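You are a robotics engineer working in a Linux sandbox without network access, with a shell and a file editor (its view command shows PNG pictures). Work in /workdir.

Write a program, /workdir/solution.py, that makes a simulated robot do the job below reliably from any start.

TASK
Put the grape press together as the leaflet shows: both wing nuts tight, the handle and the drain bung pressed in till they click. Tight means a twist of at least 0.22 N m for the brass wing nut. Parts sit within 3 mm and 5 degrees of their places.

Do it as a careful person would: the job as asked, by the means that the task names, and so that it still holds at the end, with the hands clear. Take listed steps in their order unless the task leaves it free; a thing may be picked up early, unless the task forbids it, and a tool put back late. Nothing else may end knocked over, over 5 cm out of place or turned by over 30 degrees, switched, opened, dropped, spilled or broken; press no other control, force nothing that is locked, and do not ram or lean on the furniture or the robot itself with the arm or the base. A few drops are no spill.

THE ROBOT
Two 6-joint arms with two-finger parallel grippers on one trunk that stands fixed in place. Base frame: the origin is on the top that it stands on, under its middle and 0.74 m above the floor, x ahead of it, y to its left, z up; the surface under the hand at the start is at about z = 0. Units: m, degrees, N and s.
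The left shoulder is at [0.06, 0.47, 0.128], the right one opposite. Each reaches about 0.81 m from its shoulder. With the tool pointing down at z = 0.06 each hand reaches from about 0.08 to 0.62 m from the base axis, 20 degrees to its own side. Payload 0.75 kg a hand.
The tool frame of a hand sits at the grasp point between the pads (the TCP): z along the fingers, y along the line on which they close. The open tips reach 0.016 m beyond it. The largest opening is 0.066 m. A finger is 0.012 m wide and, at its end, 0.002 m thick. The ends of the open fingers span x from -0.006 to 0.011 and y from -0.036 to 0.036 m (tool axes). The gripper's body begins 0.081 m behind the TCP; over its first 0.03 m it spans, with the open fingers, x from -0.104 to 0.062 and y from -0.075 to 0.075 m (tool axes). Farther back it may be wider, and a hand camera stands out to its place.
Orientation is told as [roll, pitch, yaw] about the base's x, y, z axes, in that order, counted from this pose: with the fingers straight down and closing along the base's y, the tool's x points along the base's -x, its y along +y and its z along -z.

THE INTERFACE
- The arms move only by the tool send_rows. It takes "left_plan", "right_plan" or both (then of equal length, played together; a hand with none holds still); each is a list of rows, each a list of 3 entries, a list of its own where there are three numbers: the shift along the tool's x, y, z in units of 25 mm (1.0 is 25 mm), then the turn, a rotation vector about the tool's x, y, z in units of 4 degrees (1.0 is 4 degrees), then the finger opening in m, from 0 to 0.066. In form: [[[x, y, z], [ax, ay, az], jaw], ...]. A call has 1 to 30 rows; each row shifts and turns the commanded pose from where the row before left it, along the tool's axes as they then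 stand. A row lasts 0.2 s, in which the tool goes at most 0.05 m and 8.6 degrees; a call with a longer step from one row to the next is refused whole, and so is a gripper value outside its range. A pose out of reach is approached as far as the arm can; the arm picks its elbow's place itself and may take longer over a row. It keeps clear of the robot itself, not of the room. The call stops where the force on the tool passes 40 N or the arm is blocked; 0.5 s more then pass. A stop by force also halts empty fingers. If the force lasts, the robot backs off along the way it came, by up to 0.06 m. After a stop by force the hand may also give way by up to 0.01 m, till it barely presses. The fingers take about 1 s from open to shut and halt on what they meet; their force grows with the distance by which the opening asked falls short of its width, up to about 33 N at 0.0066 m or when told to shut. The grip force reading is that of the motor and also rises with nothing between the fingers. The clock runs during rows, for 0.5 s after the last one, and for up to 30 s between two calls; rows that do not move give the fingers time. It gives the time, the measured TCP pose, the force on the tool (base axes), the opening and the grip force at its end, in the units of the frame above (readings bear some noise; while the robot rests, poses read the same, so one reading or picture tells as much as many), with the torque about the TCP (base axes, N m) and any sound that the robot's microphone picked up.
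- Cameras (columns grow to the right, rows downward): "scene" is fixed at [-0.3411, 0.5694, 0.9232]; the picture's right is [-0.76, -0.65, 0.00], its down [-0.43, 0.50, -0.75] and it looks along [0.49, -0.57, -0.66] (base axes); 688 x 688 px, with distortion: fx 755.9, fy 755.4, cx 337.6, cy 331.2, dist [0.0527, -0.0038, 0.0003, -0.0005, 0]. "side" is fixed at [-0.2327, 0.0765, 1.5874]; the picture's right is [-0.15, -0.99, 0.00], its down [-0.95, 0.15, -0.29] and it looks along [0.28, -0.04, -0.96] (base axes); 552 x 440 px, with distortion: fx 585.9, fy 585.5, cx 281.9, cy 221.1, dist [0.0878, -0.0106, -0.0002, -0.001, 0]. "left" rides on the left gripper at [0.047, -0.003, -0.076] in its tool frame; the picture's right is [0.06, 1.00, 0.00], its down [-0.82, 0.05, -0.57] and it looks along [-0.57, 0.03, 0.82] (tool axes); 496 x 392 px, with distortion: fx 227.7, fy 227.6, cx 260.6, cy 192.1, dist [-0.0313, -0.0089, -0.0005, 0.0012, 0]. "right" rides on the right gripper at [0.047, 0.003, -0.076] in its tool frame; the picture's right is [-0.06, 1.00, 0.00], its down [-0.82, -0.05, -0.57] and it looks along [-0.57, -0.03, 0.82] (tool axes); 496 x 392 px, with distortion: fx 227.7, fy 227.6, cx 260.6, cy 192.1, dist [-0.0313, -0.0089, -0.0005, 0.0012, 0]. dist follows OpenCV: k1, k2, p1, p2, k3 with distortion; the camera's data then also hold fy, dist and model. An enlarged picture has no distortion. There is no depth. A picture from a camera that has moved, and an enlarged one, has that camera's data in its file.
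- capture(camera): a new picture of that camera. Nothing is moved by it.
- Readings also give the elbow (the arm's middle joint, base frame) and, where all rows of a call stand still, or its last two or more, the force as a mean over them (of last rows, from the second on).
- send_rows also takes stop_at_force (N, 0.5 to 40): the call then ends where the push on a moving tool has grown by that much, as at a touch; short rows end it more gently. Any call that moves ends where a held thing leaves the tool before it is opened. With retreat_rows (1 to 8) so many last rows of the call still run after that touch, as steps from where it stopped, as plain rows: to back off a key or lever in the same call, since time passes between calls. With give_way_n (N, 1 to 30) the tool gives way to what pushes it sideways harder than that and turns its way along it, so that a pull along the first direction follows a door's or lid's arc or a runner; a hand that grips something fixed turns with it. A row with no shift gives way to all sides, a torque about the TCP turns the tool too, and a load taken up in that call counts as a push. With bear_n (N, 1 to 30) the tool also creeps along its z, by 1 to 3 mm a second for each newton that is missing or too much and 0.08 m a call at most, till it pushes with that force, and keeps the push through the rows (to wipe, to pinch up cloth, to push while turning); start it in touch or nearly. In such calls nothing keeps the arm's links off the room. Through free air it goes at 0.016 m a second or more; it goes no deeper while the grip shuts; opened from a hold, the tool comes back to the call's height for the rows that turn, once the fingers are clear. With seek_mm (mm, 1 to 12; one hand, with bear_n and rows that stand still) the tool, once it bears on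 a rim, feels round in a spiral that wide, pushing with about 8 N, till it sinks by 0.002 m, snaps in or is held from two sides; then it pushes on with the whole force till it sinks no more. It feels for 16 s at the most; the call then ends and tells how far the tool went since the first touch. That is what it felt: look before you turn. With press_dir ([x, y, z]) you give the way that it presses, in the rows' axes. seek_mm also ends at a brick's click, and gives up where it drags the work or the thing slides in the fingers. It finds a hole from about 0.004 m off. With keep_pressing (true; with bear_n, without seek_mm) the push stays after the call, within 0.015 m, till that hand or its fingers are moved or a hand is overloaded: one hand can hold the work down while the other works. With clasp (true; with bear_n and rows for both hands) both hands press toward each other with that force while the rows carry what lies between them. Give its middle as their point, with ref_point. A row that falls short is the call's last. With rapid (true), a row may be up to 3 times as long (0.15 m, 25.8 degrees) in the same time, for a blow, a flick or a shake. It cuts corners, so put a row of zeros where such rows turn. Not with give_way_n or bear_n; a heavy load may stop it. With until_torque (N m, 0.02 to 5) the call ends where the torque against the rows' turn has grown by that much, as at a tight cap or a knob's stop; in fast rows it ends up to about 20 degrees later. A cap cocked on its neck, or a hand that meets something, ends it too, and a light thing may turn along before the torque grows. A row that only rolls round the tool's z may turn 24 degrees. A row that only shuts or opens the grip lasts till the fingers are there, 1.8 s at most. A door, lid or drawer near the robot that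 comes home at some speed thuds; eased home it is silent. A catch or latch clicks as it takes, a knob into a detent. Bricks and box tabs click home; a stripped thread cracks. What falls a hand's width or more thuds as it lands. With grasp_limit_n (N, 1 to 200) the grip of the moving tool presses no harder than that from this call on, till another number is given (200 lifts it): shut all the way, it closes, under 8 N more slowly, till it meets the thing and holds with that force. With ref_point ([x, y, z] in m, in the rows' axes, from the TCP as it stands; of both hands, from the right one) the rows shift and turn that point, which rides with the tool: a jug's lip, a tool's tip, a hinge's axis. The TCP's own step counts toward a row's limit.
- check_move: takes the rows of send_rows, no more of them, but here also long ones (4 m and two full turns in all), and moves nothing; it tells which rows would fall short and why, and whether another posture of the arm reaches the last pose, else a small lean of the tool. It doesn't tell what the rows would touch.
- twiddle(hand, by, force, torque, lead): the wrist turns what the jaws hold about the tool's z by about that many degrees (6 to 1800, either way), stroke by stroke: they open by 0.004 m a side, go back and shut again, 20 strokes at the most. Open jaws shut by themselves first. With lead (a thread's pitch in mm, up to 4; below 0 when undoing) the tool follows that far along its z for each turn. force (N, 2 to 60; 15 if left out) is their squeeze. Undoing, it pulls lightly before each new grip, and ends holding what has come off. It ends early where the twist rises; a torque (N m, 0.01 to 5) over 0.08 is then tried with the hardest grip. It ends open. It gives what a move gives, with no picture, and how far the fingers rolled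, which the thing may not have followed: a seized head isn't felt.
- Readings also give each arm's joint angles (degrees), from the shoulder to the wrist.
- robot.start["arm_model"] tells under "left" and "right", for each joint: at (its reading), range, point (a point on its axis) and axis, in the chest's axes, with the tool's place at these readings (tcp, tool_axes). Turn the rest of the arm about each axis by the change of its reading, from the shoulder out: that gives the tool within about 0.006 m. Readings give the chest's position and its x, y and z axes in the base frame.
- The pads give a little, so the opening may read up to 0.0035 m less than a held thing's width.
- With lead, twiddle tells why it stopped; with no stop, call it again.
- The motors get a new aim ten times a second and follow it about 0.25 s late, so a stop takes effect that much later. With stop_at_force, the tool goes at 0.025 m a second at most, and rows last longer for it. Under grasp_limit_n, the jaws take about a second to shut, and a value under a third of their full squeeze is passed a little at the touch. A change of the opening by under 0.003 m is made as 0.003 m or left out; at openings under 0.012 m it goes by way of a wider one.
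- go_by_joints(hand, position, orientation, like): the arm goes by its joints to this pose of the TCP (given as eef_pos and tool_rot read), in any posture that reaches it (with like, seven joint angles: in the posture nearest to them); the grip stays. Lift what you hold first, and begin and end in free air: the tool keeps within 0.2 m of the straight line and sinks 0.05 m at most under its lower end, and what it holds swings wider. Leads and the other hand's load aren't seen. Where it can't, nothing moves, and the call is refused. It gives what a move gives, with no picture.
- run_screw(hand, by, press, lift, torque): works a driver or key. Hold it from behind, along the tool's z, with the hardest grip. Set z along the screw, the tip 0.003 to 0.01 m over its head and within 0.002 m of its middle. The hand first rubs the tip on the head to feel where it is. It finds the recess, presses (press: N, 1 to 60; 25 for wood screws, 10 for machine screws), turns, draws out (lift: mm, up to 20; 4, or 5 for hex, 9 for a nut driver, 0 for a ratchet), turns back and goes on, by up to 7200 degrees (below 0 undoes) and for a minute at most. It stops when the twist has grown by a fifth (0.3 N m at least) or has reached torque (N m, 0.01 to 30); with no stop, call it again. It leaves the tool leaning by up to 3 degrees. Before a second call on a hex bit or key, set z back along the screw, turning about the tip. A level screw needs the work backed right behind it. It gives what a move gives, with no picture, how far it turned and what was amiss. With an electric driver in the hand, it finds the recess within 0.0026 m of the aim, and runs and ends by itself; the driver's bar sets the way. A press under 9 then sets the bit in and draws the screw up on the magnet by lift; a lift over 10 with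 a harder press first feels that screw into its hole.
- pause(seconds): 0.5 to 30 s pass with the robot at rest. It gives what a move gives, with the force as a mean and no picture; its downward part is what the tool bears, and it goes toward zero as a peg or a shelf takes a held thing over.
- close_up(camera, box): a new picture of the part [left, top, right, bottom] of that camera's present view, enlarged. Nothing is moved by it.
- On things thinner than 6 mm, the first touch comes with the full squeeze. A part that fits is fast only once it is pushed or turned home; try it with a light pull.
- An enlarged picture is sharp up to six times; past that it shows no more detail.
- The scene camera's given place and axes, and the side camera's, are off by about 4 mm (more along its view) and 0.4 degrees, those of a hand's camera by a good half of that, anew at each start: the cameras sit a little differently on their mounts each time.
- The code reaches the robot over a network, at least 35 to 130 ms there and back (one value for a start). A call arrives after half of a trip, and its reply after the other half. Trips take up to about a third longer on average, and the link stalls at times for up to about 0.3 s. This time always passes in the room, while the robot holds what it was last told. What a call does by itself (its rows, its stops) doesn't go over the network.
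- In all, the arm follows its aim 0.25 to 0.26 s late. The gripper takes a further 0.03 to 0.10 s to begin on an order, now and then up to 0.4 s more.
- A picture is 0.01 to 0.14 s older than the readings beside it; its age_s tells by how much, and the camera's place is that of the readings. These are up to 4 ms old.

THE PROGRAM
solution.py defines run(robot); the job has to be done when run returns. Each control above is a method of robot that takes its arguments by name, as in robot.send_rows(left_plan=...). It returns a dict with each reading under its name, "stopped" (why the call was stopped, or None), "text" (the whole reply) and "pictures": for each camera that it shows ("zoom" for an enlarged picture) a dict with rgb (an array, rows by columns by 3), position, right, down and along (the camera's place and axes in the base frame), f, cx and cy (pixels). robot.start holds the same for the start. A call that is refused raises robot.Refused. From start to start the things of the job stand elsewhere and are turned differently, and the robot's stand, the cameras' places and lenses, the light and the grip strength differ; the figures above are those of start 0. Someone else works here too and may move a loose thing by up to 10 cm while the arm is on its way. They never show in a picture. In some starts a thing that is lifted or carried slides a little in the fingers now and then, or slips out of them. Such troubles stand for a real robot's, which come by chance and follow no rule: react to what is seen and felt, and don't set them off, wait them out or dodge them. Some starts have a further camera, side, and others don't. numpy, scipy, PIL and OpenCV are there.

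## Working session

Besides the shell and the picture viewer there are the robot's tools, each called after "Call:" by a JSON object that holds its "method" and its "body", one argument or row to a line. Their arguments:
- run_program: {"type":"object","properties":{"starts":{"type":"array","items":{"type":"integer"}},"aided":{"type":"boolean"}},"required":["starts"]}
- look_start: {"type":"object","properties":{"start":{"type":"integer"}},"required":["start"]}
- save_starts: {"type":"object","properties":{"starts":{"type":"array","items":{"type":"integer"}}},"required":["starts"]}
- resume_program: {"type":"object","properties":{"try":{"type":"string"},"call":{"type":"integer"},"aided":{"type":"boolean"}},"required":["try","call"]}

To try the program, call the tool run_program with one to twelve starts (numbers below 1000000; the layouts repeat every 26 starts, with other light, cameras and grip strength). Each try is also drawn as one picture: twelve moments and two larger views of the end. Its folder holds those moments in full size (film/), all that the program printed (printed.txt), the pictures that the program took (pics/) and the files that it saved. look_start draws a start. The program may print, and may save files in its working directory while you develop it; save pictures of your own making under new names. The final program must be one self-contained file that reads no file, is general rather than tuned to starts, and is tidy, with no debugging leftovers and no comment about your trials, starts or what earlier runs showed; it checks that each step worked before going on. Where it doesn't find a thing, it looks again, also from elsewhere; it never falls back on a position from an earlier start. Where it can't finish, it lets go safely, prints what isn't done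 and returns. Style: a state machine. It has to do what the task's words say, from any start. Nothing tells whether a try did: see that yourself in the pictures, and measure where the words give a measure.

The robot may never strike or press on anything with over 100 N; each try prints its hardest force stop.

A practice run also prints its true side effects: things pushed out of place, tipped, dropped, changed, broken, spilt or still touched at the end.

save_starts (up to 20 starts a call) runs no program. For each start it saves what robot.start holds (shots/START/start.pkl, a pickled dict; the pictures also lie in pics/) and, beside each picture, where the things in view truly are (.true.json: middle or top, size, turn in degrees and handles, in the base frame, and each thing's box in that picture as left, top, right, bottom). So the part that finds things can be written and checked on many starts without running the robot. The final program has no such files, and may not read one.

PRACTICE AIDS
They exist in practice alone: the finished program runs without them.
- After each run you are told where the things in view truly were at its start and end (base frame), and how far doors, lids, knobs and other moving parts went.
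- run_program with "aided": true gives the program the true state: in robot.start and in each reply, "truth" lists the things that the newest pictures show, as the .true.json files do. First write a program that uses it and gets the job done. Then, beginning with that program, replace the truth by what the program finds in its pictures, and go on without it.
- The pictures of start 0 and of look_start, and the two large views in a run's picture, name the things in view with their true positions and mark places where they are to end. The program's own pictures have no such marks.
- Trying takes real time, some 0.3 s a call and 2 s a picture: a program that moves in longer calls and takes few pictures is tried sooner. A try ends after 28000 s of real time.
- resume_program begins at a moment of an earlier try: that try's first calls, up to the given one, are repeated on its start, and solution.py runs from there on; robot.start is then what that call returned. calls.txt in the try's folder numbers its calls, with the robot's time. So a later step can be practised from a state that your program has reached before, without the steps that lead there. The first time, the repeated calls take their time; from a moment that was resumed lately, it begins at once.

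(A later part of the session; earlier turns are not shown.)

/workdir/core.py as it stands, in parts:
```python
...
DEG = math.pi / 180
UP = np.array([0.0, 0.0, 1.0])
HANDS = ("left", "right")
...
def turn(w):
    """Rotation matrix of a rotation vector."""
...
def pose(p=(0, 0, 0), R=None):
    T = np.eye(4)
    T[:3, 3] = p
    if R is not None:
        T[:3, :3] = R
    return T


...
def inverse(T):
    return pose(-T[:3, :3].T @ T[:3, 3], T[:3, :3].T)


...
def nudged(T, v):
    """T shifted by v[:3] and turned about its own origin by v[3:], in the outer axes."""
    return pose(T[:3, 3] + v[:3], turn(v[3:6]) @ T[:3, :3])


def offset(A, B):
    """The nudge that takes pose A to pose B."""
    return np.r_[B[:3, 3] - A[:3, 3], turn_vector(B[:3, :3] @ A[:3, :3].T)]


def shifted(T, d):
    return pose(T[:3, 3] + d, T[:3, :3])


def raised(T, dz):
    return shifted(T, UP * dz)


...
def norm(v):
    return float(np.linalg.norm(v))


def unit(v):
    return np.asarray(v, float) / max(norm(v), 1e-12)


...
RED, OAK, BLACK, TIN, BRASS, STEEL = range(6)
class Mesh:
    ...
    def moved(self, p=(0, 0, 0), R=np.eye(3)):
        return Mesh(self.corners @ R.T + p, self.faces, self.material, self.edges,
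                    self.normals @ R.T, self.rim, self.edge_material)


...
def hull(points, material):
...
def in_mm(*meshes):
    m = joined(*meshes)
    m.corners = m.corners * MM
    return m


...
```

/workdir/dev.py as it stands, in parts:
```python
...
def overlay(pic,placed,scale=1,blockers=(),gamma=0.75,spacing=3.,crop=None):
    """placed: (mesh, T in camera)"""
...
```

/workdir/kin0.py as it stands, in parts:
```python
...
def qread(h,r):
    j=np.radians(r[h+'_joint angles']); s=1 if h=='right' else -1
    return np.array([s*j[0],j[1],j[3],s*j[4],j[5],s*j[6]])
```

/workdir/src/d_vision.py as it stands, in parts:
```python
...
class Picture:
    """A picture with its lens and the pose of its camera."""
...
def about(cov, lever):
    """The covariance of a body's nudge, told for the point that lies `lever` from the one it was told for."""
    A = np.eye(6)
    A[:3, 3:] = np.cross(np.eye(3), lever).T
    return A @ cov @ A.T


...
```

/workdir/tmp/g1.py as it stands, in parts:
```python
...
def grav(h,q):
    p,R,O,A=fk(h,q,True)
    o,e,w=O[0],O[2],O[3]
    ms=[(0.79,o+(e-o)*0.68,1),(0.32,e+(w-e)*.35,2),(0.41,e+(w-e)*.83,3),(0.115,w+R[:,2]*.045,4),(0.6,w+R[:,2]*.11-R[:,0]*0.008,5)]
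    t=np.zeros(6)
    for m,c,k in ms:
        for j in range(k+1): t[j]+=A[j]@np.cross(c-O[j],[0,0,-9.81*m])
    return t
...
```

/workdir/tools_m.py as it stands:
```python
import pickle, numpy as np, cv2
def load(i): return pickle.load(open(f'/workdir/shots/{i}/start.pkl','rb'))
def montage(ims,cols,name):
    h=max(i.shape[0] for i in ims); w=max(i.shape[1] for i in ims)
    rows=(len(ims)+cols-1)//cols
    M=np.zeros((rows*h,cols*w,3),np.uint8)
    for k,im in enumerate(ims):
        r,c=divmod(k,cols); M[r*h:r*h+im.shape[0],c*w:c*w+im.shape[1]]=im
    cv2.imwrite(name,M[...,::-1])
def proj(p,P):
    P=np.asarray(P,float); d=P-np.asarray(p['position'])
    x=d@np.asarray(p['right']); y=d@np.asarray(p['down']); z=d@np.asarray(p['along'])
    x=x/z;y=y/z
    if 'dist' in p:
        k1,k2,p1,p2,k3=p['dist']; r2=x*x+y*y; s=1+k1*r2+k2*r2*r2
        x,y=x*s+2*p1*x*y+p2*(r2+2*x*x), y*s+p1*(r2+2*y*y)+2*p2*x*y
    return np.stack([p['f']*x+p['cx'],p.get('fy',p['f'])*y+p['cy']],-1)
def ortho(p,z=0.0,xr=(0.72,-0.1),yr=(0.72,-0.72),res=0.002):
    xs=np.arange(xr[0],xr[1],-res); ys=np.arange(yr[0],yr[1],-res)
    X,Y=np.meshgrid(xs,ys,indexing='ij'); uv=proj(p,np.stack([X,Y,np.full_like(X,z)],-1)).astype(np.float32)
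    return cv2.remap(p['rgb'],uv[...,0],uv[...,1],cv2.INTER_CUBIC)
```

```bash
cd /workdir; cat > tmp/g3.py <<'EOF'
import sys; sys.path.insert(0,'/workdir'); sys.path.insert(0,'/workdir/tmp')
from dev import *; from kin0 import *
from g1 import grav,out
from scipy.optimize import least_squares
def fkx(h,q,geo):
    # geo: 4x6 nudges before joints
    T=pose(SH[h]); L=[(0,0,0),(0,0,0),(0.05955,0,.3),(0,0,.3),(0,0,0),(0,0,0)]; ax=[Rz,Ry,Ry,Rz,Ry,Rz]
    for j in range(6): T=T@pose(np.array(L[j])+geo[j,:3],turn(geo[j,3:])@ax[j](q[j]))
    return T@pose((0,0,.1997))
for mode in sys.argv[1:]:
    print('mode',mode)
    for run in sorted(set(o['run'] for o in out)):
      for h in HANDS:
        O=[o for o in out if o['run']==run and o['h']==h and o['ok']]
        X=O[0]['X']; n={'gain':6,'harm':12,'base':4,'geo':36,'harm2':12}[mode]
        def pred(x,o):
            q=o['q']+x[:6]; y=x[14:]; geo=np.zeros((6,6)); B=np.eye(4)
            if mode=='gain': q=q+y*o['q']
            if mode=='harm': q=q+y[:6]*np.sin(o['q'])+y[6:]*np.cos(o['q'])
            if mode=='harm2': q=q+y[:6]*np.sin(2*o['q'])+y[6:]*np.cos(2*o['q'])
            if mode=='geo': geo=y.reshape(6,6)*[.2,.2,.2,1,1,1]
            if mode=='base': B=o['TB']@pose((0,0,y[0]*.2),turn(y[1:]))@inverse(o['TB'])
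            return shifted(B@fkx(h,q,geo)@nudged(X,x[6:12]),np.r_[x[12:14],0])
        def res(x): return np.concatenate([o['W']@offset(o['C'],pred(x,o)) for o in O]+[x[6:9]/.003,x[9:12]/.005,x[12:14]/.005,x[14:]/.02])
        s=least_squares(res,np.zeros(14+n),loss='cauchy',f_scale=2,x_scale=.01); x=s.x
        E=np.array([offset(pred(x,o)@inverse(X),o['C']@inverse(X)) for o in O])
        print(run[-7:],h[0],'cost %.0f'%s.cost,'dq',x[:6]/DEG,'y',x[14:26]/DEG,'base',x[12:14]*1e3,'rms',E[:,:3].std(0)*1e3,E[:,3:].std(0)/DEG)
EOF
python tmp/g3.py gain harm base
```

```text
mode gain
_start1 l cost 97 dq [ 0.36 -0.52  0.42 -1.16 -0.88 -2.49] y [ 0.16  0.01 -0.16  0.18 -0.04  0.02] base [3.38 1.  ] rms [0.63 1.14 1.03] [0.28 0.13 0.08]
_start1 r cost 91 dq [-0.16  0.05 -0.16  1.41 -2.01 -1.46] y [-0.17  0.01 -0.01  0.03  0.09 -0.01] base [-1.51 -1.9 ] rms [0.97 0.97 1.1 ] [0.26 0.26 0.11]
_start4 l cost 85 dq [ 0.51 -0.14  0.07 -1.65  0.62  0.64] y [ 0.06  0.08 -0.09  0.13 -0.04  0.01] base [6.35 1.49] rms [0.95 1.47 0.71] [0.37 0.25 0.11]
_start4 r cost 102 dq [-0.7  -0.48  0.96  0.94 -0.72 -2.83] y [ 0.2   0.03 -0.16  0.02  0.   -0.02] base [2.89 1.78] rms [0.66 0.6  0.78] [0.18 0.17 0.07]
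_start8 l cost 79 dq [ 0.02 -0.35  0.17 -0.49  0.39 -2.39] y [ 0.01 -0.06 -0.12 -0.07 -0.14  0.  ] base [6.16 2.02] rms [0.49 0.94 0.77] [0.26 0.1  0.12]
_start8 r cost 43 dq [-0.02 -0.1  -0.05 -0.26  0.37 -1.2 ] y [ 0.06  0.06 -0.05  0.04  0.05  0.  ] base [5.06 0.9 ] rms [0.33 0.71 0.54] [0.18 0.09 0.06]
_start9 l cost 95 dq [-0.22 -0.11  0.5   1.22  1.02  0.49] y [ 0.07 -0.2  -0.25  0.03 -0.14 -0.01] base [7.65 0.25] rms [0.74 1.47 0.88] [0.36 0.21 0.12]
_start9 r cost 118 dq [ 0.34 -0.77  0.96  0.48 -0.74 -1.1 ] y [-0.26  0.08 -0.07 -0.04 -0.06 -0.03] base [ 7.83 -1.23] rms [0.73 1.   1.29] [0.3  0.2  0.13]
mode harm
_start1 l cost 96 dq [ 0.29  0.41 -0.36 -1.07 -0.64 -2.5 ] y [ 0.13 -0.19  0.46  0.19 -0.33  0.04  0.01 -0.82  0.29 -0.09 -0.07  0.01] base [3.28 1.47] rms [0.62 1.13 1.02] [0.28 0.14 0.08]
_start1 r cost 90 dq [-0.42  0.2  -0.16  1.26 -1.75 -1.46] y [-0.01 -0.06  0.04  0.04 -0.16 -0.02  0.2  -0.16  0.04  0.15 -0.13  0.04] base [-1.43 -1.88] rms [0.98 0.97 1.1 ] [0.26 0.26 0.1 ]
_start4 l cost 83 dq [ 0.74  0.83 -0.31 -1.67  0.86  0.65] y [ 0.27 -0.16  0.29  0.13 -0.35  0.02 -0.11 -0.99  0.22  0.01 -0.04 -0.01] base [6.3  1.42] rms [0.94 1.46 0.73] [0.37 0.25 0.1 ]
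_start4 r cost 92 dq [-1.53 -1.84  1.2   1.86 -0.46 -2.81] y [ 1.04  0.52 -0.43 -0.11 -0.21 -0.08  0.32  1.2  -0.02 -0.96  0.04 -0.03] base [3.19 2.17] rms [0.71 0.63 0.71] [0.18 0.18 0.08]
_start8 l cost 74 dq [-0.68 -0.77  0.02  0.26  0.29 -2.4 ] y [-0.62  0.17 -0.18 -0.13 -0.05 -0.01  0.33  0.43  0.01 -0.79  0.2  -0.03] base [5.96 2.38] rms [0.47 0.93 0.75] [0.26 0.1  0.11]
_start8 r cost 41 dq [ 0.1   0.05 -0.41 -0.2   0.8  -1.2 ] y [-0.01  0.08  0.28  0.05 -0.36  0.01 -0.09 -0.14  0.07 -0.07 -0.09  0.03] base [5.02 0.84] rms [0.32 0.71 0.53] [0.18 0.09 0.06]
_start9 l cost 92 dq [0.29 0.31 0.08 0.67 0.94 0.45] y [ 0.48 -0.25  0.11 -0.08 -0.21 -0.03 -0.41 -0.46  0.28  0.57  0.06  0.04] base [7.94 0.36] rms [0.75 1.46 0.89] [0.36 0.21 0.12]
_start9 r cost 115 dq [ 0.63 -0.21  0.51  0.48 -0.93 -1.13] y [-0.67  0.    0.24  0.07  0.12 -0.03 -0.01 -0.42  0.05 -0.   -0.02  0.07] base [ 7.41 -1.66] rms [0.73 0.96 1.26] [0.28 0.2  0.15]
mode base
_start1 l cost 64 dq [ 0.33 -0.19  0.   -0.89 -0.91 -2.29] y [ 0.69 -0.38  0.34  0.01] base [-0.09  0.2 ] rms [0.68 1.2  0.77] [0.29 0.15 0.08]
_start1 r cost 95 dq [-0.3   0.13 -0.24  1.4  -1.75 -1.45] y [ 0.41  0.12 -0.07 -0.04] base [-0.95 -1.73] rms [0.97 0.96 1.12] [0.26 0.25 0.11]
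_start4 l cost 82 dq [ 0.93  0.15 -0.17 -1.53  0.6   0.74] y [ 0.7  -0.29  0.11 -0.42] base [ 1.38 -0.79] rms [0.97 1.47 0.66] [0.38 0.26 0.11]
_start4 r cost 55 dq [-0.79  0.36  0.33  1.16 -0.8  -2.69] y [ 1.34  0.03 -0.47  0.41] base [1.13 0.47] rms [0.55 0.61 0.68] [0.17 0.15 0.07]
_start8 l cost 67 dq [ 0.45 -0.23 -0.13 -0.36  0.23 -2.21] y [-0.06 -0.11  0.22 -0.31] base [0.56 0.04] rms [0.49 0.9  0.69] [0.26 0.1  0.11]
_start8 r cost 42 dq [-0.33  0.09 -0.26 -0.26  0.38 -1.23] y [ 0.39 -0.02  0.02  0.35] base [1.96 1.42] rms [0.33 0.7  0.55] [0.18 0.09 0.06]
_start9 l cost 88 dq [ 0.48 -0.11  0.03  1.02  0.86  0.37] y [-0.1   0.23 -0.17 -0.88] base [ 3.65 -1.61] rms [0.72 1.44 0.84] [0.37 0.19 0.11]
_start9 r cost 119 dq [-0.53 -0.52  0.82  0.4  -0.72 -1.14] y [0.8  0.29 0.07 0.55] base [1.83 1.92] rms [0.76 0.88 1.34] [0.27 0.2  0.14]
```

```bash
cd /workdir; python - <<'EOF'
import pickle,numpy as np
np.set_printoptions(precision=5,suppress=True,linewidth=200)
log=pickle.load(open('runs/007_start1/log.pkl','rb'))
k=[i for i,l in enumerate(log) if l['tag']=='pause'][0]
for l in log[k-2:k+3]:
    r=l['r']; print(l['tag'],{a:b for a,b in r.items() if a.startswith('left') or a in('t',)})
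p=log[k-1]['pic']; print({a:b for a,b in p.items() if a!='rgb'})
s=pickle.load(open('shots/1/start.pkl','rb')); print(s.keys()); print(s['arm_model']['left'])
EOF
```

```text
move {'t': 46.4, 'left_eef_pos': [0.2963, 0.1092, 0.2321], 'left_tool_rot': [16.5, -0.3, -160.8], 'left_force': [9.8, -14.7, 7.2], 'left_ft_torque': [0.23, 0.19, -0.03], 'left_width': 0.0661, 'left_finger_force': 0.0, 'left_joint angles': [54.6, 3.3, 0.0, 86.8, 5.0, 74.1, -106.9], 'left_elbow': [0.1051, 0.407, 0.4239], "left joints allow a turn about the tool's z of": [60.0, -280.0]}
zero {'t': 47.1, 'left_eef_pos': [0.2963, 0.1093, 0.2321], 'left_tool_rot': [16.5, -0.3, -160.9], 'left_force': [9.6, -14.1, 6.9], 'left_mean force': [9.22, -14.81, 6.8], 'left_ft_torque': [0.23, 0.26, -0.01], 'left_width': 0.0661, 'left_finger_force': 0.1, 'left_joint angles': [54.6, 3.3, 0.0, 86.8, 5.0, 74.1, -107.0], 'left_elbow': [0.1038, 0.408, 0.4242], "left joints allow a turn about the tool's z of": [60.0, -280.0]}
pause {'t': 49.7, 'left_eef_pos': [0.296, 0.1099, 0.2322], 'left_tool_rot': [16.5, -0.3, -160.8], 'left_force': [7.8, -12.3, 5.1], 'left_mean force': [8.68, -13.42, 5.48], 'left_ft_torque': [0.17, 0.22, 0.0], 'left_width': 0.0661, 'left_finger_force': 0.1, 'left_joint angles': [54.5, 3.2, 0.0, 86.9, 4.9, 74.1, -107.0], 'left_elbow': [0.1038, 0.408, 0.4242]}
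pause {'t': 52.2, 'left_eef_pos': [0.296, 0.1102, 0.2322], 'left_tool_rot': [16.5, -0.2, -160.8], 'left_force': [6.4, -10.4, 2.8], 'left_mean force': [7.53, -11.46, 4.19], 'left_ft_torque': [0.14, 0.18, 0.04], 'left_width': 0.0661, 'left_finger_force': 0.0, 'left_joint angles': [54.5, 3.1, 0.0, 87.0, 4.9, 74.1, -107.0], 'left_elbow': [0.1038, 0.408, 0.4242]}
pause {'t': 54.8, 'left_eef_pos': [0.2962, 0.1102, 0.2321], 'left_tool_rot': [16.5, -0.2, -160.8], 'left_force': [6.3, -8.4, 2.1], 'left_mean force': [6.41, -9.84, 3.05], 'left_ft_torque': [0.11, 0.14, -0.01], 'left_width': 0.0661, 'left_finger_force': 0.0, 'left_joint angles': [54.5, 3.1, 0.0, 87.1, 4.9, 74.1, -107.0], 'left_elbow': [0.1038, 0.408, 0.4242]}
{'position': array([0.3343, 0.1477, 0.3035]), 'right': array([ 0.3706, -0.8845,  0.2831]), 'down': array([-0.8072, -0.1561,  0.5692]), 'along': array([-0.4593, -0.4395, -0.772 ]), 'f': 227.7, 'cx': 260.6, 'cy': 192.1, 'fy': 227.6, 'dist': array([-0.0313, -0.0089, -0.0005,  0.0012,  0.    ]), 'model': 'radial', 'age_s': 0.032}
dict_keys(['stopped', 'text', 't', 'left_eef_pos', 'left_tool_rot', 'left_force', 'left_ft_torque', 'left_width', 'left_finger_force', 'left_joint angles', 'left_elbow', 'right_eef_pos', 'right_tool_rot', 'right_force', 'right_ft_torque', 'right_width', 'right_finger_force', 'right_joint angles', 'right_elbow', 'chest position', 'chest axes', 'pictures', 'arm_model'])
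{'at': [49.26, 1.78, 0.0, 74.02, 0.0, 104.85, 49.23], 'range': [[-175.0, 175.0], [-104.0, 70.0], [0.0, 0.0], [2.0, 178.0], [-175.0, 175.0], [-105.0, 126.0], [-175.0, 175.0]], 'point': [[0.06, 0.47, -0.048], [0.06, 0.47, 0.0], [0.06, 0.47, 0.0], [0.1049, 0.4178, 0.298], [0.2315, 0.2709, 0.3471], [0.2947, 0.1975, 0.3716], [0.294, 0.1984, 0.2669]], 'axis': [[0.0, 0.0, -1.0], [0.7577, 0.6526, 0.0], [0.0, 0.0, 0.0], [0.7577, 0.6526, 0.0], [-0.6327, 0.7346, -0.2452], [0.7577, 0.6526, 0.0], [0.0075, -0.0087, 0.9999]], 'slides': [False, False, False, False, False, False, False], 'tcp': [0.2933, 0.1992, 0.1719], 'tool_axes': [[-1.0, -0.0002, 0.0067], [-0.0002, 1.0, 0.0087], [-0.0067, 0.0087, -0.9999]]}
```

```bash
cd /workdir; cat > tmp/g4.py <<'EOF'
import sys; sys.path.insert(0,'/workdir'); sys.path.insert(0,'/workdir/tmp')
from dev import *; from kin0 import *
from g1 import grav,out
from scipy.optimize import least_squares
for flex in (0,1):
    for run in sorted(set(o['run'] for o in out)):
      for h in HANDS:
        O=[o for o in out if o['run']==run and o['h']==h and o['ok']]
        X=O[0]['X']
        for o in O: o['g']=grav(h,o['q'])
        def pred(x,o):
            q=o['q']+x[:6]+flex*x[14:20]*o['g']
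            p,R=fk(h,q); return shifted(pose(p,R)@nudged(X,x[6:12]),np.r_[x[12:14],0])
        def res(x): return np.concatenate([o['W']@offset(o['C'],pred(x,o)) for o in O]+[x[6:9]/.003,x[9:12]/.005,x[12:14]/.005,x[14:]/.01])
        s=least_squares(res,np.zeros(20),loss='cauchy',f_scale=2,x_scale=.01); x=s.x
        E=np.array([offset(raised(o['TB'],.04),pred(x,o)@inverse(o['C'])@raised(o['TB'],.04)) for o in O])
        sd=np.mean([np.sqrt(np.diag(about(o['cov'],o['TB'][:3,3]+UP*.04-o['C'][:3,3]))) for o in O],0)
        print(run[-7:],h[0],'cost %.0f'%s.cost,'cam',x[6:9]*1e3,x[9:12]/DEG,'rms',E[:,:3].std(0)*1e3,E[:,3:].std(0)/DEG,'mean',E[:,:3].mean(0)*1e3,E[:,3:].mean(0)/DEG,'sd',sd[:3]*1e3,sd[3:]/DEG)
EOF
python tmp/g4.py
```

```text
_start1 l cost 111 cam [ 3.61  2.34 -3.86] [ 0.04 -0.07 -0.02] rms [0.26 0.26 0.94] [0.29 0.15 0.08] mean [0.17 0.06 0.25] [-0.02 -0.11 -0.01] sd [0.15 0.17 0.41] [0.16 0.14 0.12]
_start1 r cost 95 cam [ 1.02  1.09 -0.25] [ 0.15  0.06 -0.01] rms [0.28 0.27 1.09] [0.26 0.25 0.11] mean [ 0.05 -0.08  0.47] [-0.08  0.    0.01] sd [0.15 0.17 0.39] [0.17 0.13 0.12]
_start4 l cost 98 cam [0.31 0.45 0.39] [-0.06 -0.12 -0.  ] rms [0.21 0.23 0.79] [0.38 0.26 0.11] mean [0.12 0.06 0.24] [-0.02  0.02 -0.03] sd [0.15 0.16 0.4 ] [0.15 0.13 0.12]
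_start4 r cost 113 cam [-2.15  1.83  0.5 ] [-0.06 -0.02 -0.01] rms [0.26 0.39 0.65] [0.18 0.16 0.08] mean [-0.01 -0.01 -0.07] [0.13 0.1  0.03] sd [0.15 0.16 0.37] [0.16 0.13 0.11]
_start8 l cost 81 cam [-0.18  0.31  0.79] [-0.08 -0.3  -0.  ] rms [0.24 0.28 0.57] [0.26 0.1  0.12] mean [ 0.07 -0.05  0.01] [ 0.08 -0.02 -0.02] sd [0.13 0.15 0.36] [0.12 0.11 0.1 ]
_start8 r cost 48 cam [-1.16 -0.72  0.35] [-0.03 -0.13  0.  ] rms [0.2  0.21 0.46] [0.18 0.09 0.07] mean [ 0.03  0.01 -0.04] [ 0.05 -0.01 -0.  ] sd [0.14 0.15 0.38] [0.15 0.12 0.11]
_start9 l cost 101 cam [ 0.71  0.09 -1.96] [-0.11 -0.01 -0.  ] rms [0.28 0.32 0.73] [0.37 0.2  0.1 ] mean [-0.03  0.08  0.18] [-0.11  0.06 -0.01] sd [0.13 0.16 0.42] [0.14 0.12 0.11]
_start9 r cost 127 cam [-1.25 -1.39 -0.63] [-0.11 -0.2   0.01] rms [0.42 0.4  1.19] [0.29 0.2  0.14] mean [0.19 0.   0.31] [-0.04 -0.01  0.06] sd [0.15 0.19 0.41] [0.15 0.12 0.11]
_start1 l cost 102 cam [ 3.72  2.28 -4.75] [ 0.03 -0.07 -0.02] rms [0.25 0.24 0.9 ] [0.28 0.13 0.07] mean [0.13 0.11 0.34] [-0.01 -0.08 -0.  ] sd [0.15 0.17 0.41] [0.16 0.14 0.12]
_start1 r cost 94 cam [ 1.07  1.01 -0.54] [ 0.13  0.06 -0.01] rms [0.28 0.26 1.06] [0.26 0.26 0.1 ] mean [ 0.05 -0.08  0.48] [-0.08  0.01  0.01] sd [0.15 0.17 0.39] [0.17 0.13 0.12]
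_start4 l cost 86 cam [ 0.39  0.36 -0.31] [-0.08 -0.12 -0.  ] rms [0.21 0.19 0.7 ] [0.37 0.25 0.1 ] mean [0.08 0.08 0.22] [ 0.    0.04 -0.01] sd [0.15 0.16 0.4 ] [0.15 0.13 0.12]
_start4 r cost 105 cam [-2.03  1.75 -0.65] [-0.08 -0.03 -0.01] rms [0.27 0.37 0.6 ] [0.16 0.16 0.06] mean [-0.03 -0.01 -0.04] [0.09 0.12 0.03] sd [0.15 0.16 0.37] [0.16 0.13 0.11]
_start8 l cost 78 cam [-0.18  0.32  1.16] [-0.07 -0.31 -0.  ] rms [0.23 0.27 0.59] [0.25 0.1  0.12] mean [ 0.08 -0.06 -0.  ] [ 0.07 -0.01 -0.02] sd [0.13 0.15 0.36] [0.12 0.11 0.1 ]
_start8 r cost 42 cam [-1.15 -0.75 -0.28] [-0.04 -0.12  0.01] rms [0.18 0.2  0.47] [0.18 0.09 0.06] mean [ 0.03  0.   -0.04] [ 0.03  0.   -0.01] sd [0.14 0.15 0.38] [0.15 0.12 0.11]
_start9 l cost 99 cam [ 0.68  0.09 -1.9 ] [-0.11 -0.01 -0.  ] rms [0.26 0.28 0.74] [0.36 0.21 0.11] mean [-0.01  0.06  0.15] [-0.12  0.06 -0.02] sd [0.13 0.16 0.42] [0.14 0.12 0.11]
_start9 r cost 122 cam [-1.15 -1.27 -0.78] [-0.09 -0.22  0.01] rms [0.39 0.34 1.07] [0.3  0.2  0.13] mean [ 0.16 -0.02  0.29] [-0.07 -0.02  0.04] sd [0.15 0.19 0.41] [0.15 0.12 0.11]
```

```bash
cd /workdir
python - <<'EOF'
from dev import *
g=pickle.load(open('runs/007_start8/grip.pkl','rb'))
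ims=[]
for k,(r,z,l) in g.items():
    print(k,z['rgb'].shape,r['left_width'])
    ims.append((255*(z['rgb']/255.)**0.5).astype(np.uint8))
montage(ims,2,'tmp/a.png')
ims=[(255*(l['rgb']/255.)**0.5).astype(np.uint8) for r,z,l in g.values()]
montage(ims,2,'tmp/b.png')
EOF
```

```text
(0, 0.066) (443, 552, 3) 0.066
(0, 0.0) (443, 552, 3) 0.0
(90, 0.0) (443, 552, 3) 0.0
(180, 0.012) (443, 552, 3) 0.0119
```

View /workdir/tmp/a.png

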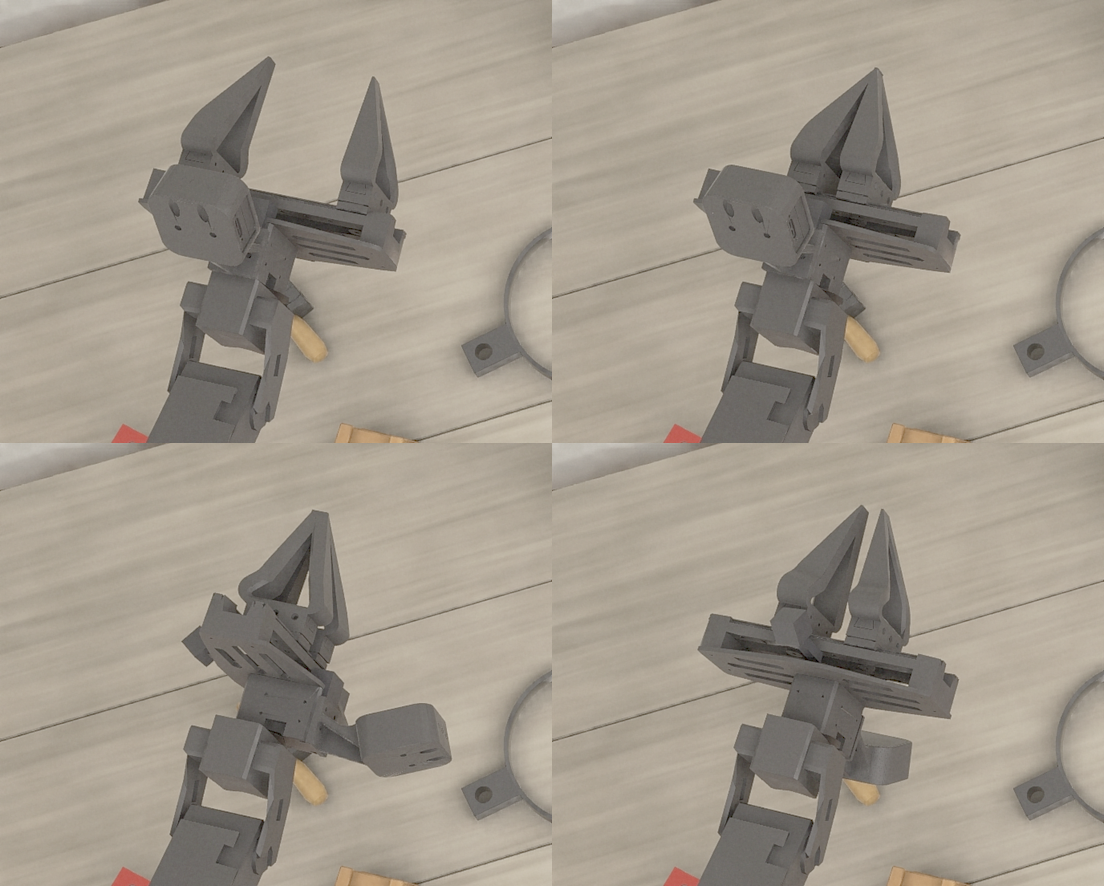

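View /workdir/tmp/b.png

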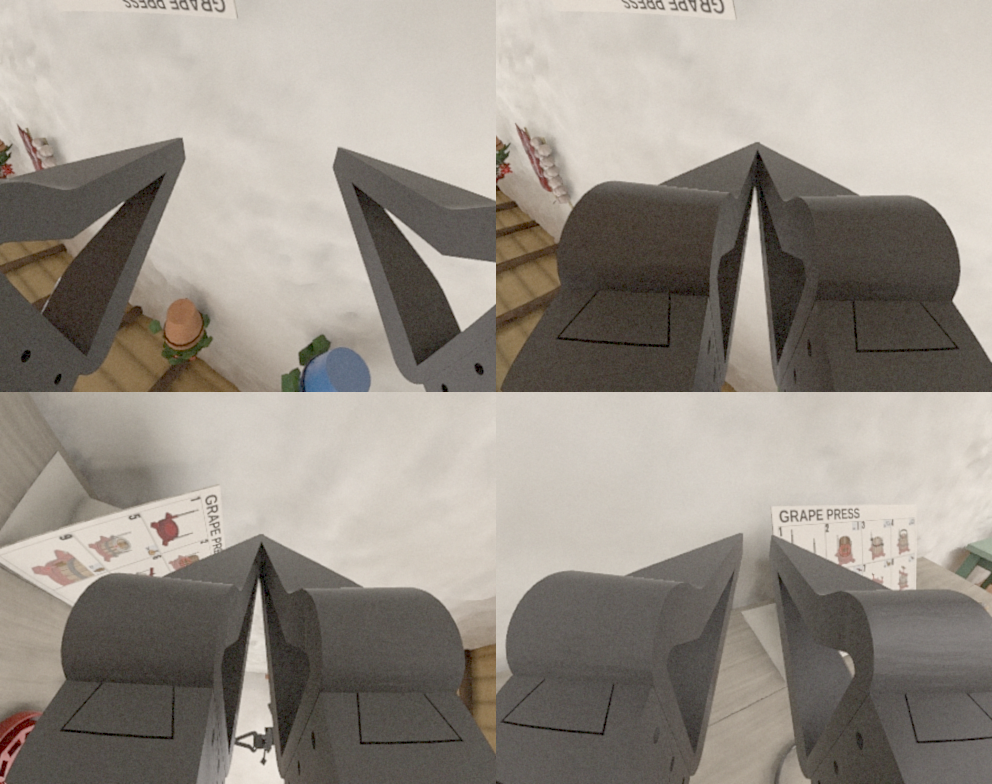

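```bash
cd /workdir; cat > tmp/h1.py <<'EOF'
import sys; sys.path.insert(0,'/workdir')
from dev import *; from kin0 import *
g=pickle.load(open('runs/007_start8/grip.pkl','rb'))
r,z,l=g[0,.066]; pic=Picture(l); X=inverse(pose(r['left_eef_pos'],rot(r['left_tool_rot'])))@pic.camera
print(X); X=nudged(X,np.r_[-.0002,.0003,.0008,-.08*DEG,-.3*DEG,0])
K=np.array([[pic.f[0],0,pic.centre[0]],[0,pic.f[1],pic.centre[1]],[0,0,1]])
def ray(u):
    xy=cv2.undistortPoints(np.array([[u]],float),K,pic.dist)[0,0]; return X[:3,:3]@np.r_[xy,1]
def tri(us,ys):
    # same finger point seen at several jaw shifts
    A=np.zeros((3,3));b=np.zeros(3)
    for u,y in zip(us,ys):
        d=unit(ray(u)); P=np.eye(3)-np.outer(d,d); A+=P; b+=P@(X[:3,3]-[0,y,0])
    return np.linalg.solve(A,b)*1e3
print('tip',tri([(182,138),(261,142),(246,141)],[-.033,0,-.006]))
print('tipR',tri([(337,147),(262,142),(276,143)],[.033,0,.006]))
print('crotch',tri([(167,172),(258,187),(240,183)],[-.033,0,-.006]))
for u in [(185,160),(95,370),(108,355),(0,183),(70,188),(80,228)]:
    d=ray(u); print(u,[(X[:3,3]+d*(y-X[1,3])/d[1])*1e3 for y in(-.033,-.037,-.045,-.06)])
def finger(s,P): return in_mm(hull([(x,s*y,z) for x,y,z in P],BLACK))
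def box(x0,x1,y0,y1,z0,z1): return in_mm(hull(list(itertools.product((x0,x1),(y0,y1),(z0,z1))),BLACK))
P=[(-6,0,16),(6,0,16),(-6,2,16),(6,2,16),(-30,4,-48),(30,4,-48),(-30,26,-48),(30,26,-48),(-30,4,-58),(30,4,-58),(-30,26,-58),(30,26,-58),(-18,4,-80),(18,4,-80),(-18,26,-80),(18,26,-80)]
exec(open('tmp/h1p.py').read())
ims=[];i2=[]
for k,(r,z,l) in g.items():
    q=qread('left',r)+np.array([0,-.28,-.04,-.49,.19,-2.39])*DEG; T=pose(*fk('left',q)); w=r['left_width']/2
    F=[finger(s,P).moved((0,s*w,0)) for s in(1,-1)]
    i2.append(overlay(Picture(l),[(f,inverse(X)) for f in F],gamma=.5))
    zp=Picture(z); ims.append(overlay(zp,[(f,inverse(zp.camera)@shifted(T,SHIFT)) for f in F+[box(*b) for b in B]],gamma=.5))
montage(ims+i2,4,'tmp/a.png')
EOF
cat > tmp/h1p.py <<'EOF'
SHIFT=np.array([0,0,0.])
B=[(-25,25,-72,72,-105,-81),(-104,-60,-22,22,-125,-85),(35,62,-10,10,-100,-76),(-22,22,-25,25,-200,-105)]
EOF
python tmp/h1.py
```

```text
[[ 0.06 -0.82 -0.57  0.05]
 [ 1.    0.05  0.03 -0.  ]
 [-0.   -0.57  0.82 -0.07]
 [ 0.    0.    0.    1.  ]]
tip [ 8.83 -0.97 16.91]
tipR [ 7.69 -0.29 19.33]
crotch [ 2.31 -1.61 -4.45]
(185, 160) [array([  0.05, -33.  ,  13.95]), array([ -6.3 , -37.  ,  25.77]), array([-18.99, -45.  ,  49.41]), array([-42.77, -60.  ,  93.73])]
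(95, 370) [array([ -8.25, -33.  , -59.13]), array([-15.72, -37.  , -57.19]), array([-30.65, -45.  , -53.32]), array([-58.64, -60.  , -46.07])]
(108, 355) [array([-10.79, -33.  , -55.47]), array([-18.6 , -37.  , -53.04]), array([-34.22, -45.  , -48.18]), array([-63.5 , -60.  , -39.07])]
(0, 183) [array([ 31.71, -33.  , -52.64]), array([ 29.65, -37.  , -49.83]), array([ 25.54, -45.  , -44.2 ]), array([ 17.81, -60.  , -33.66])]
(70, 188) [array([ 24.99, -33.  , -43.85]), array([ 22.02, -37.  , -39.85]), array([ 16.08, -45.  , -31.85]), array([  4.94, -60.  , -16.84])]
(80, 228) [array([ 17.86, -33.  , -45.72]), array([ 13.93, -37.  , -41.97]), array([  6.07, -45.  , -34.48]), array([ -8.68, -60.  , -20.42])]
```

View /workdir/tmp/a.png

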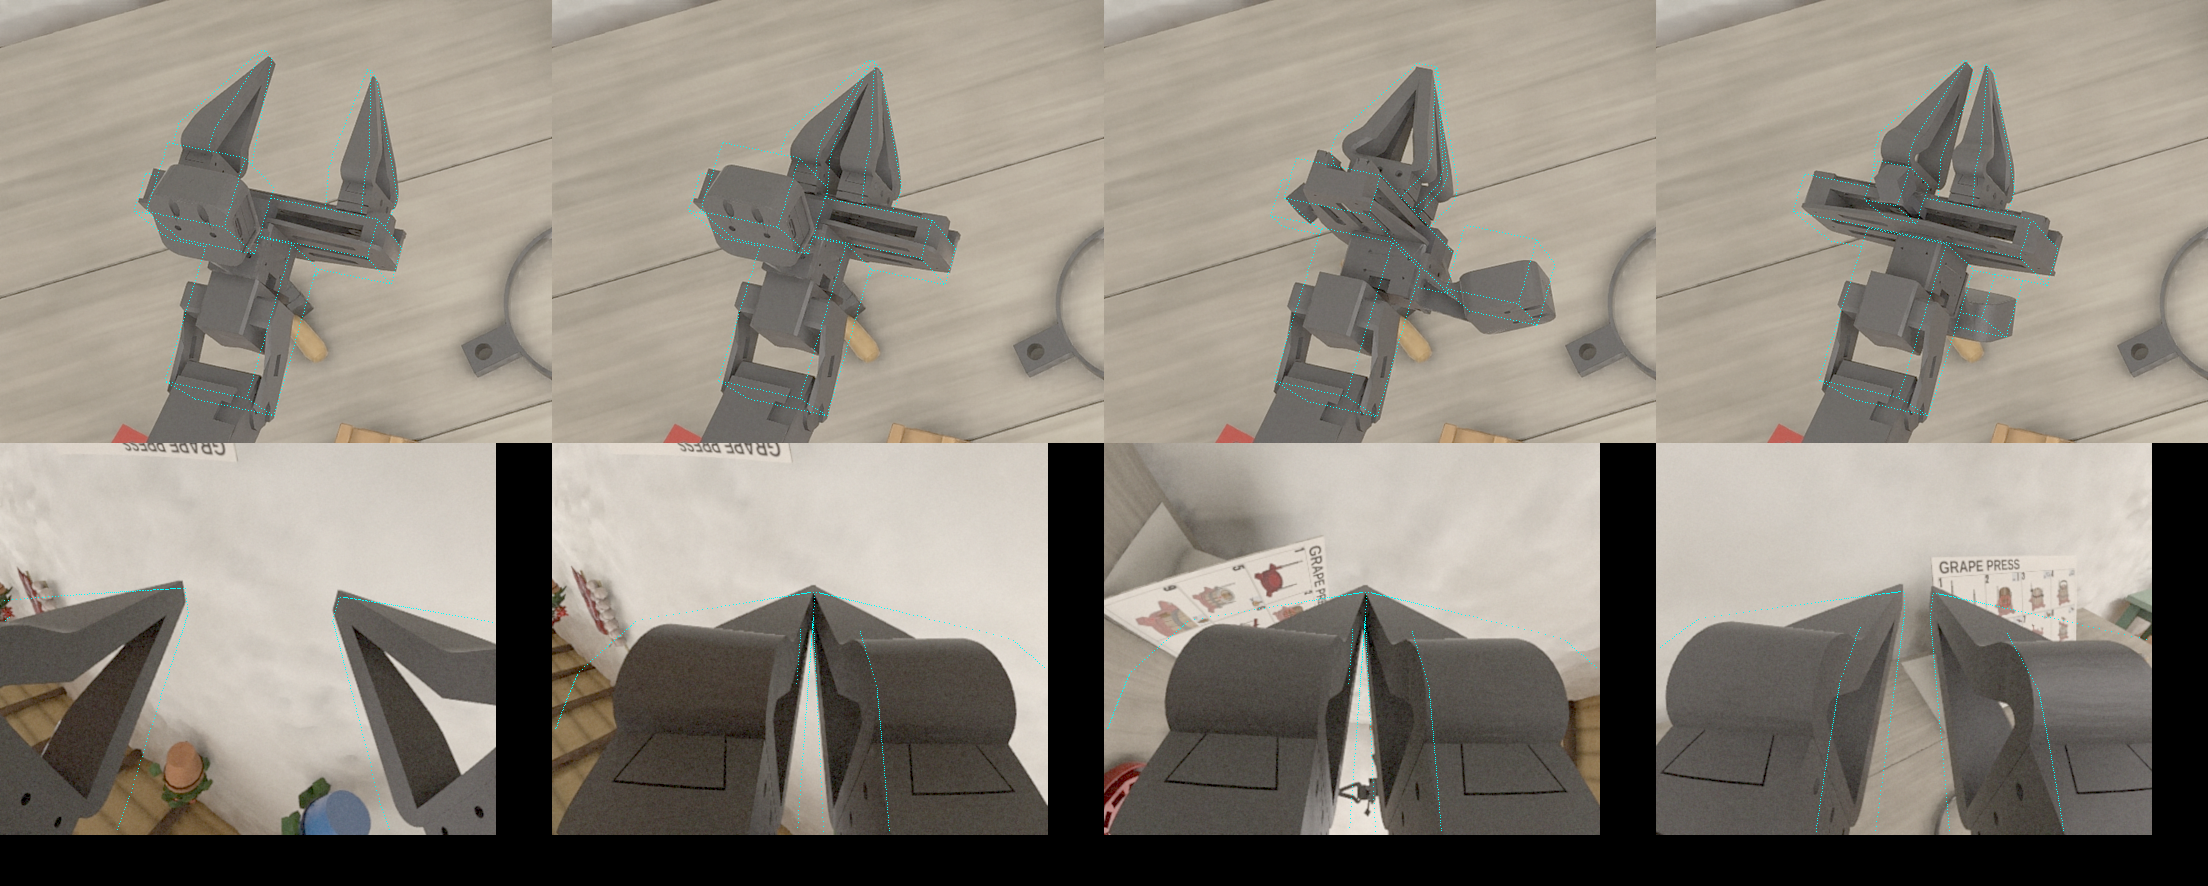

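```bash
cd /workdir; cat > tmp/h1p.py <<'EOF'
SHIFT=np.array([-0.002,-0.003,0.])
P=[(x,y,z) for z,(x0,x1),(y0,y1) in [(16,(-4,8.5),(0,2)),(-46,(-23,27),(3.5,21)),(-53,(-25,29),(4,22.5)),(-60,(-24,27),(4.5,23)),(-81,(-14,18),(5,23))] for x in(x0,x1) for y in(y0,y1)]
B=[(-17,20,-74,74,-100,-81),(-104,-58,-22,22,-140,-95),(35,62,-10,10,-100,-76),(-24,24,-27,27,-200,-100),(-60,-20,-15,15,-140,-115)]
EOF
sed -i 's/montage(ims+i2,4/montage(ims+i2[:2],3/' tmp/h1.py; python tmp/h1.py >/dev/null
```

```text
(no output)
```

View /workdir/tmp/a.png

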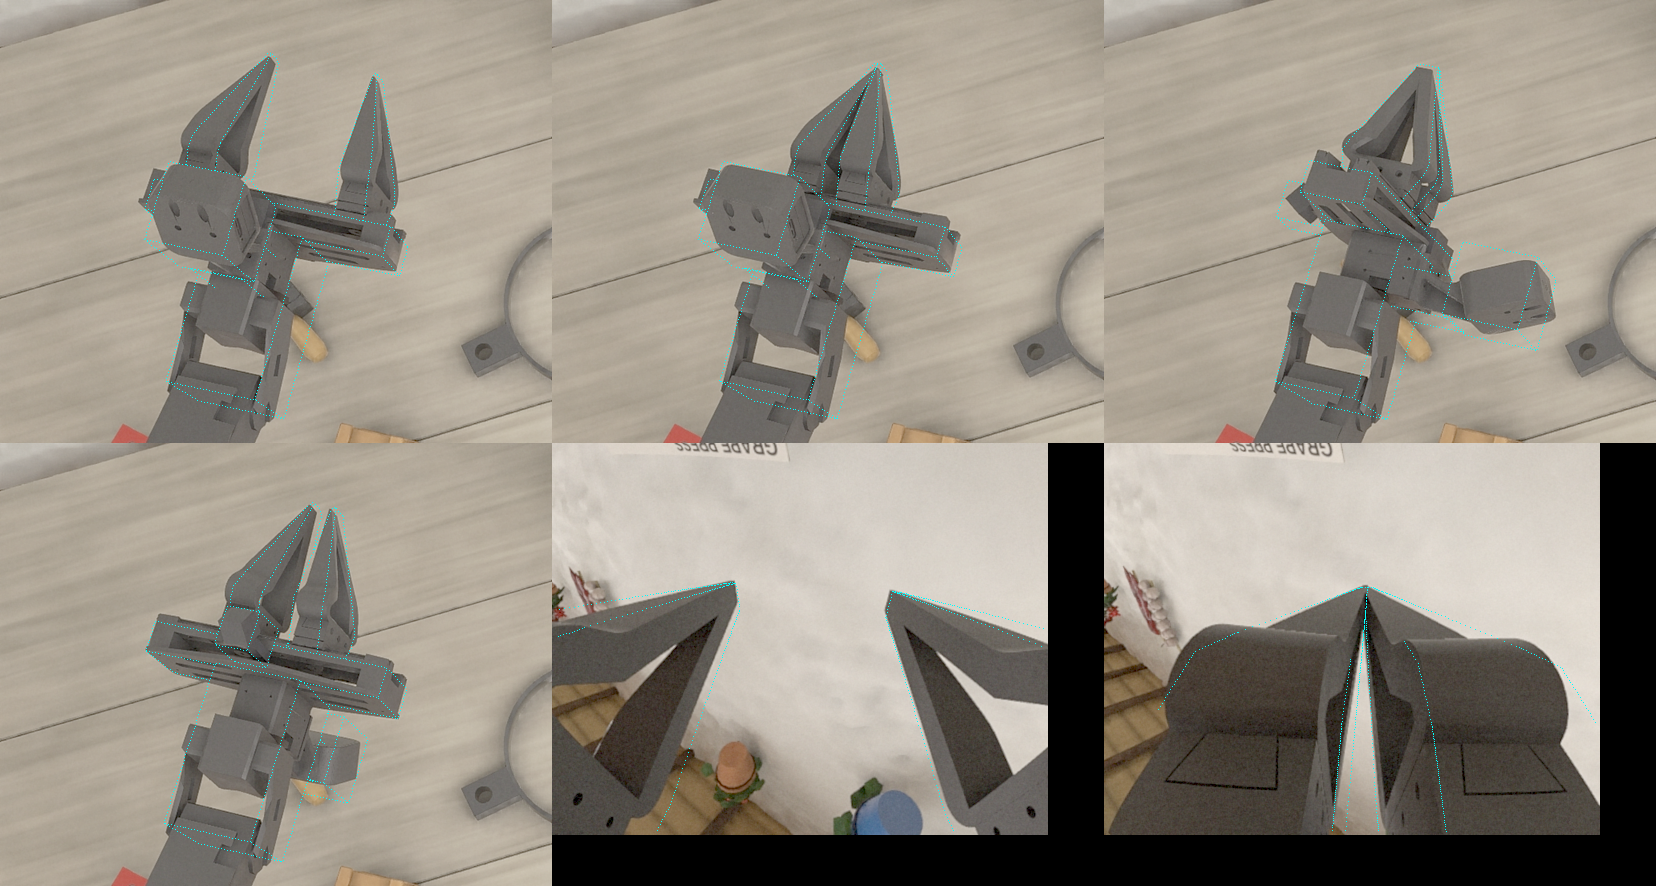

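```bash
cd /workdir
python - <<'EOF'
from dev import *; from kin0 import *
import glob
A=[];E=[]
for f in sorted(glob.glob('runs/00[57]*/log.pkl')):
    for l in pickle.load(open(f,'rb')):
        h=l['h'];r=l['r']
        if h+'_force' not in r: continue
        q=qread(h,r); p,R=fk(h,q); E.append(offset(pose(p,R),pose(r[h+'_eef_pos'],rot(r[h+'_tool_rot']))))
        A.append((q[2]/DEG,norm(r[h+'_force']),bool(r['stopped'])))
        if r['stopped']: print(f,h,q/DEG,r[h+'_force'],r['stopped'][:300])
A=np.array(A);E=np.array(E)
print(E[:,:3].mean(0)*1e3,E[:,:3].std(0)*1e3,E[:,3:].mean(0)/DEG,E[:,3:].std(0)/DEG)
for lo in range(0,130,10):
    k=(A[:,0]>=lo)&(A[:,0]<lo+10)
    if k.any(): print(lo,k.sum(),np.percentile(A[k,1],[50,90,100]))
EOF
```

```text
runs/005_start0/log.pkl left [-58.5  36.5  32.6   4.9 105.5  68.2] [-4.9, 9.0, -5.7] stopped in row 11 (left hand): the force on the tool passed its limit at 40 N (the readings are from after the stop); the commanded pose is now the measured one
runs/005_start0/log.pkl left [-64.7  38.2  33.4  11.  111.6 -50.8] [-11.5, 24.1, -13.2] stopped in row 21 (left hand): the force on the tool passed its limit at 40 N (the readings are from after the stop); the commanded pose is now the measured one
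[ 0.01  0.01 -0.01] [0.26 0.21 0.31] [ 0.   -0.01  0.  ] [0.06 0.06 0.07]
0 3 [37.65 38.02 38.11]
10 45 [ 8.35 16.1  22.87]
20 29 [23.49 33.34 36.85]
30 77 [31.13 35.38 38.31]
40 103 [27.54 32.78 36.55]
50 110 [24.29 29.14 34.15]
60 89 [20.6  25.24 27.78]
70 62 [19.18 22.29 24.04]
80 105 [16.55 19.23 20.65]
90 56 [14.96 17.41 19.11]
100 51 [15.12 16.58 17.37]
110 14 [13.92 15.12 15.25]
120 4 [4.63 5.04 5.05]
```

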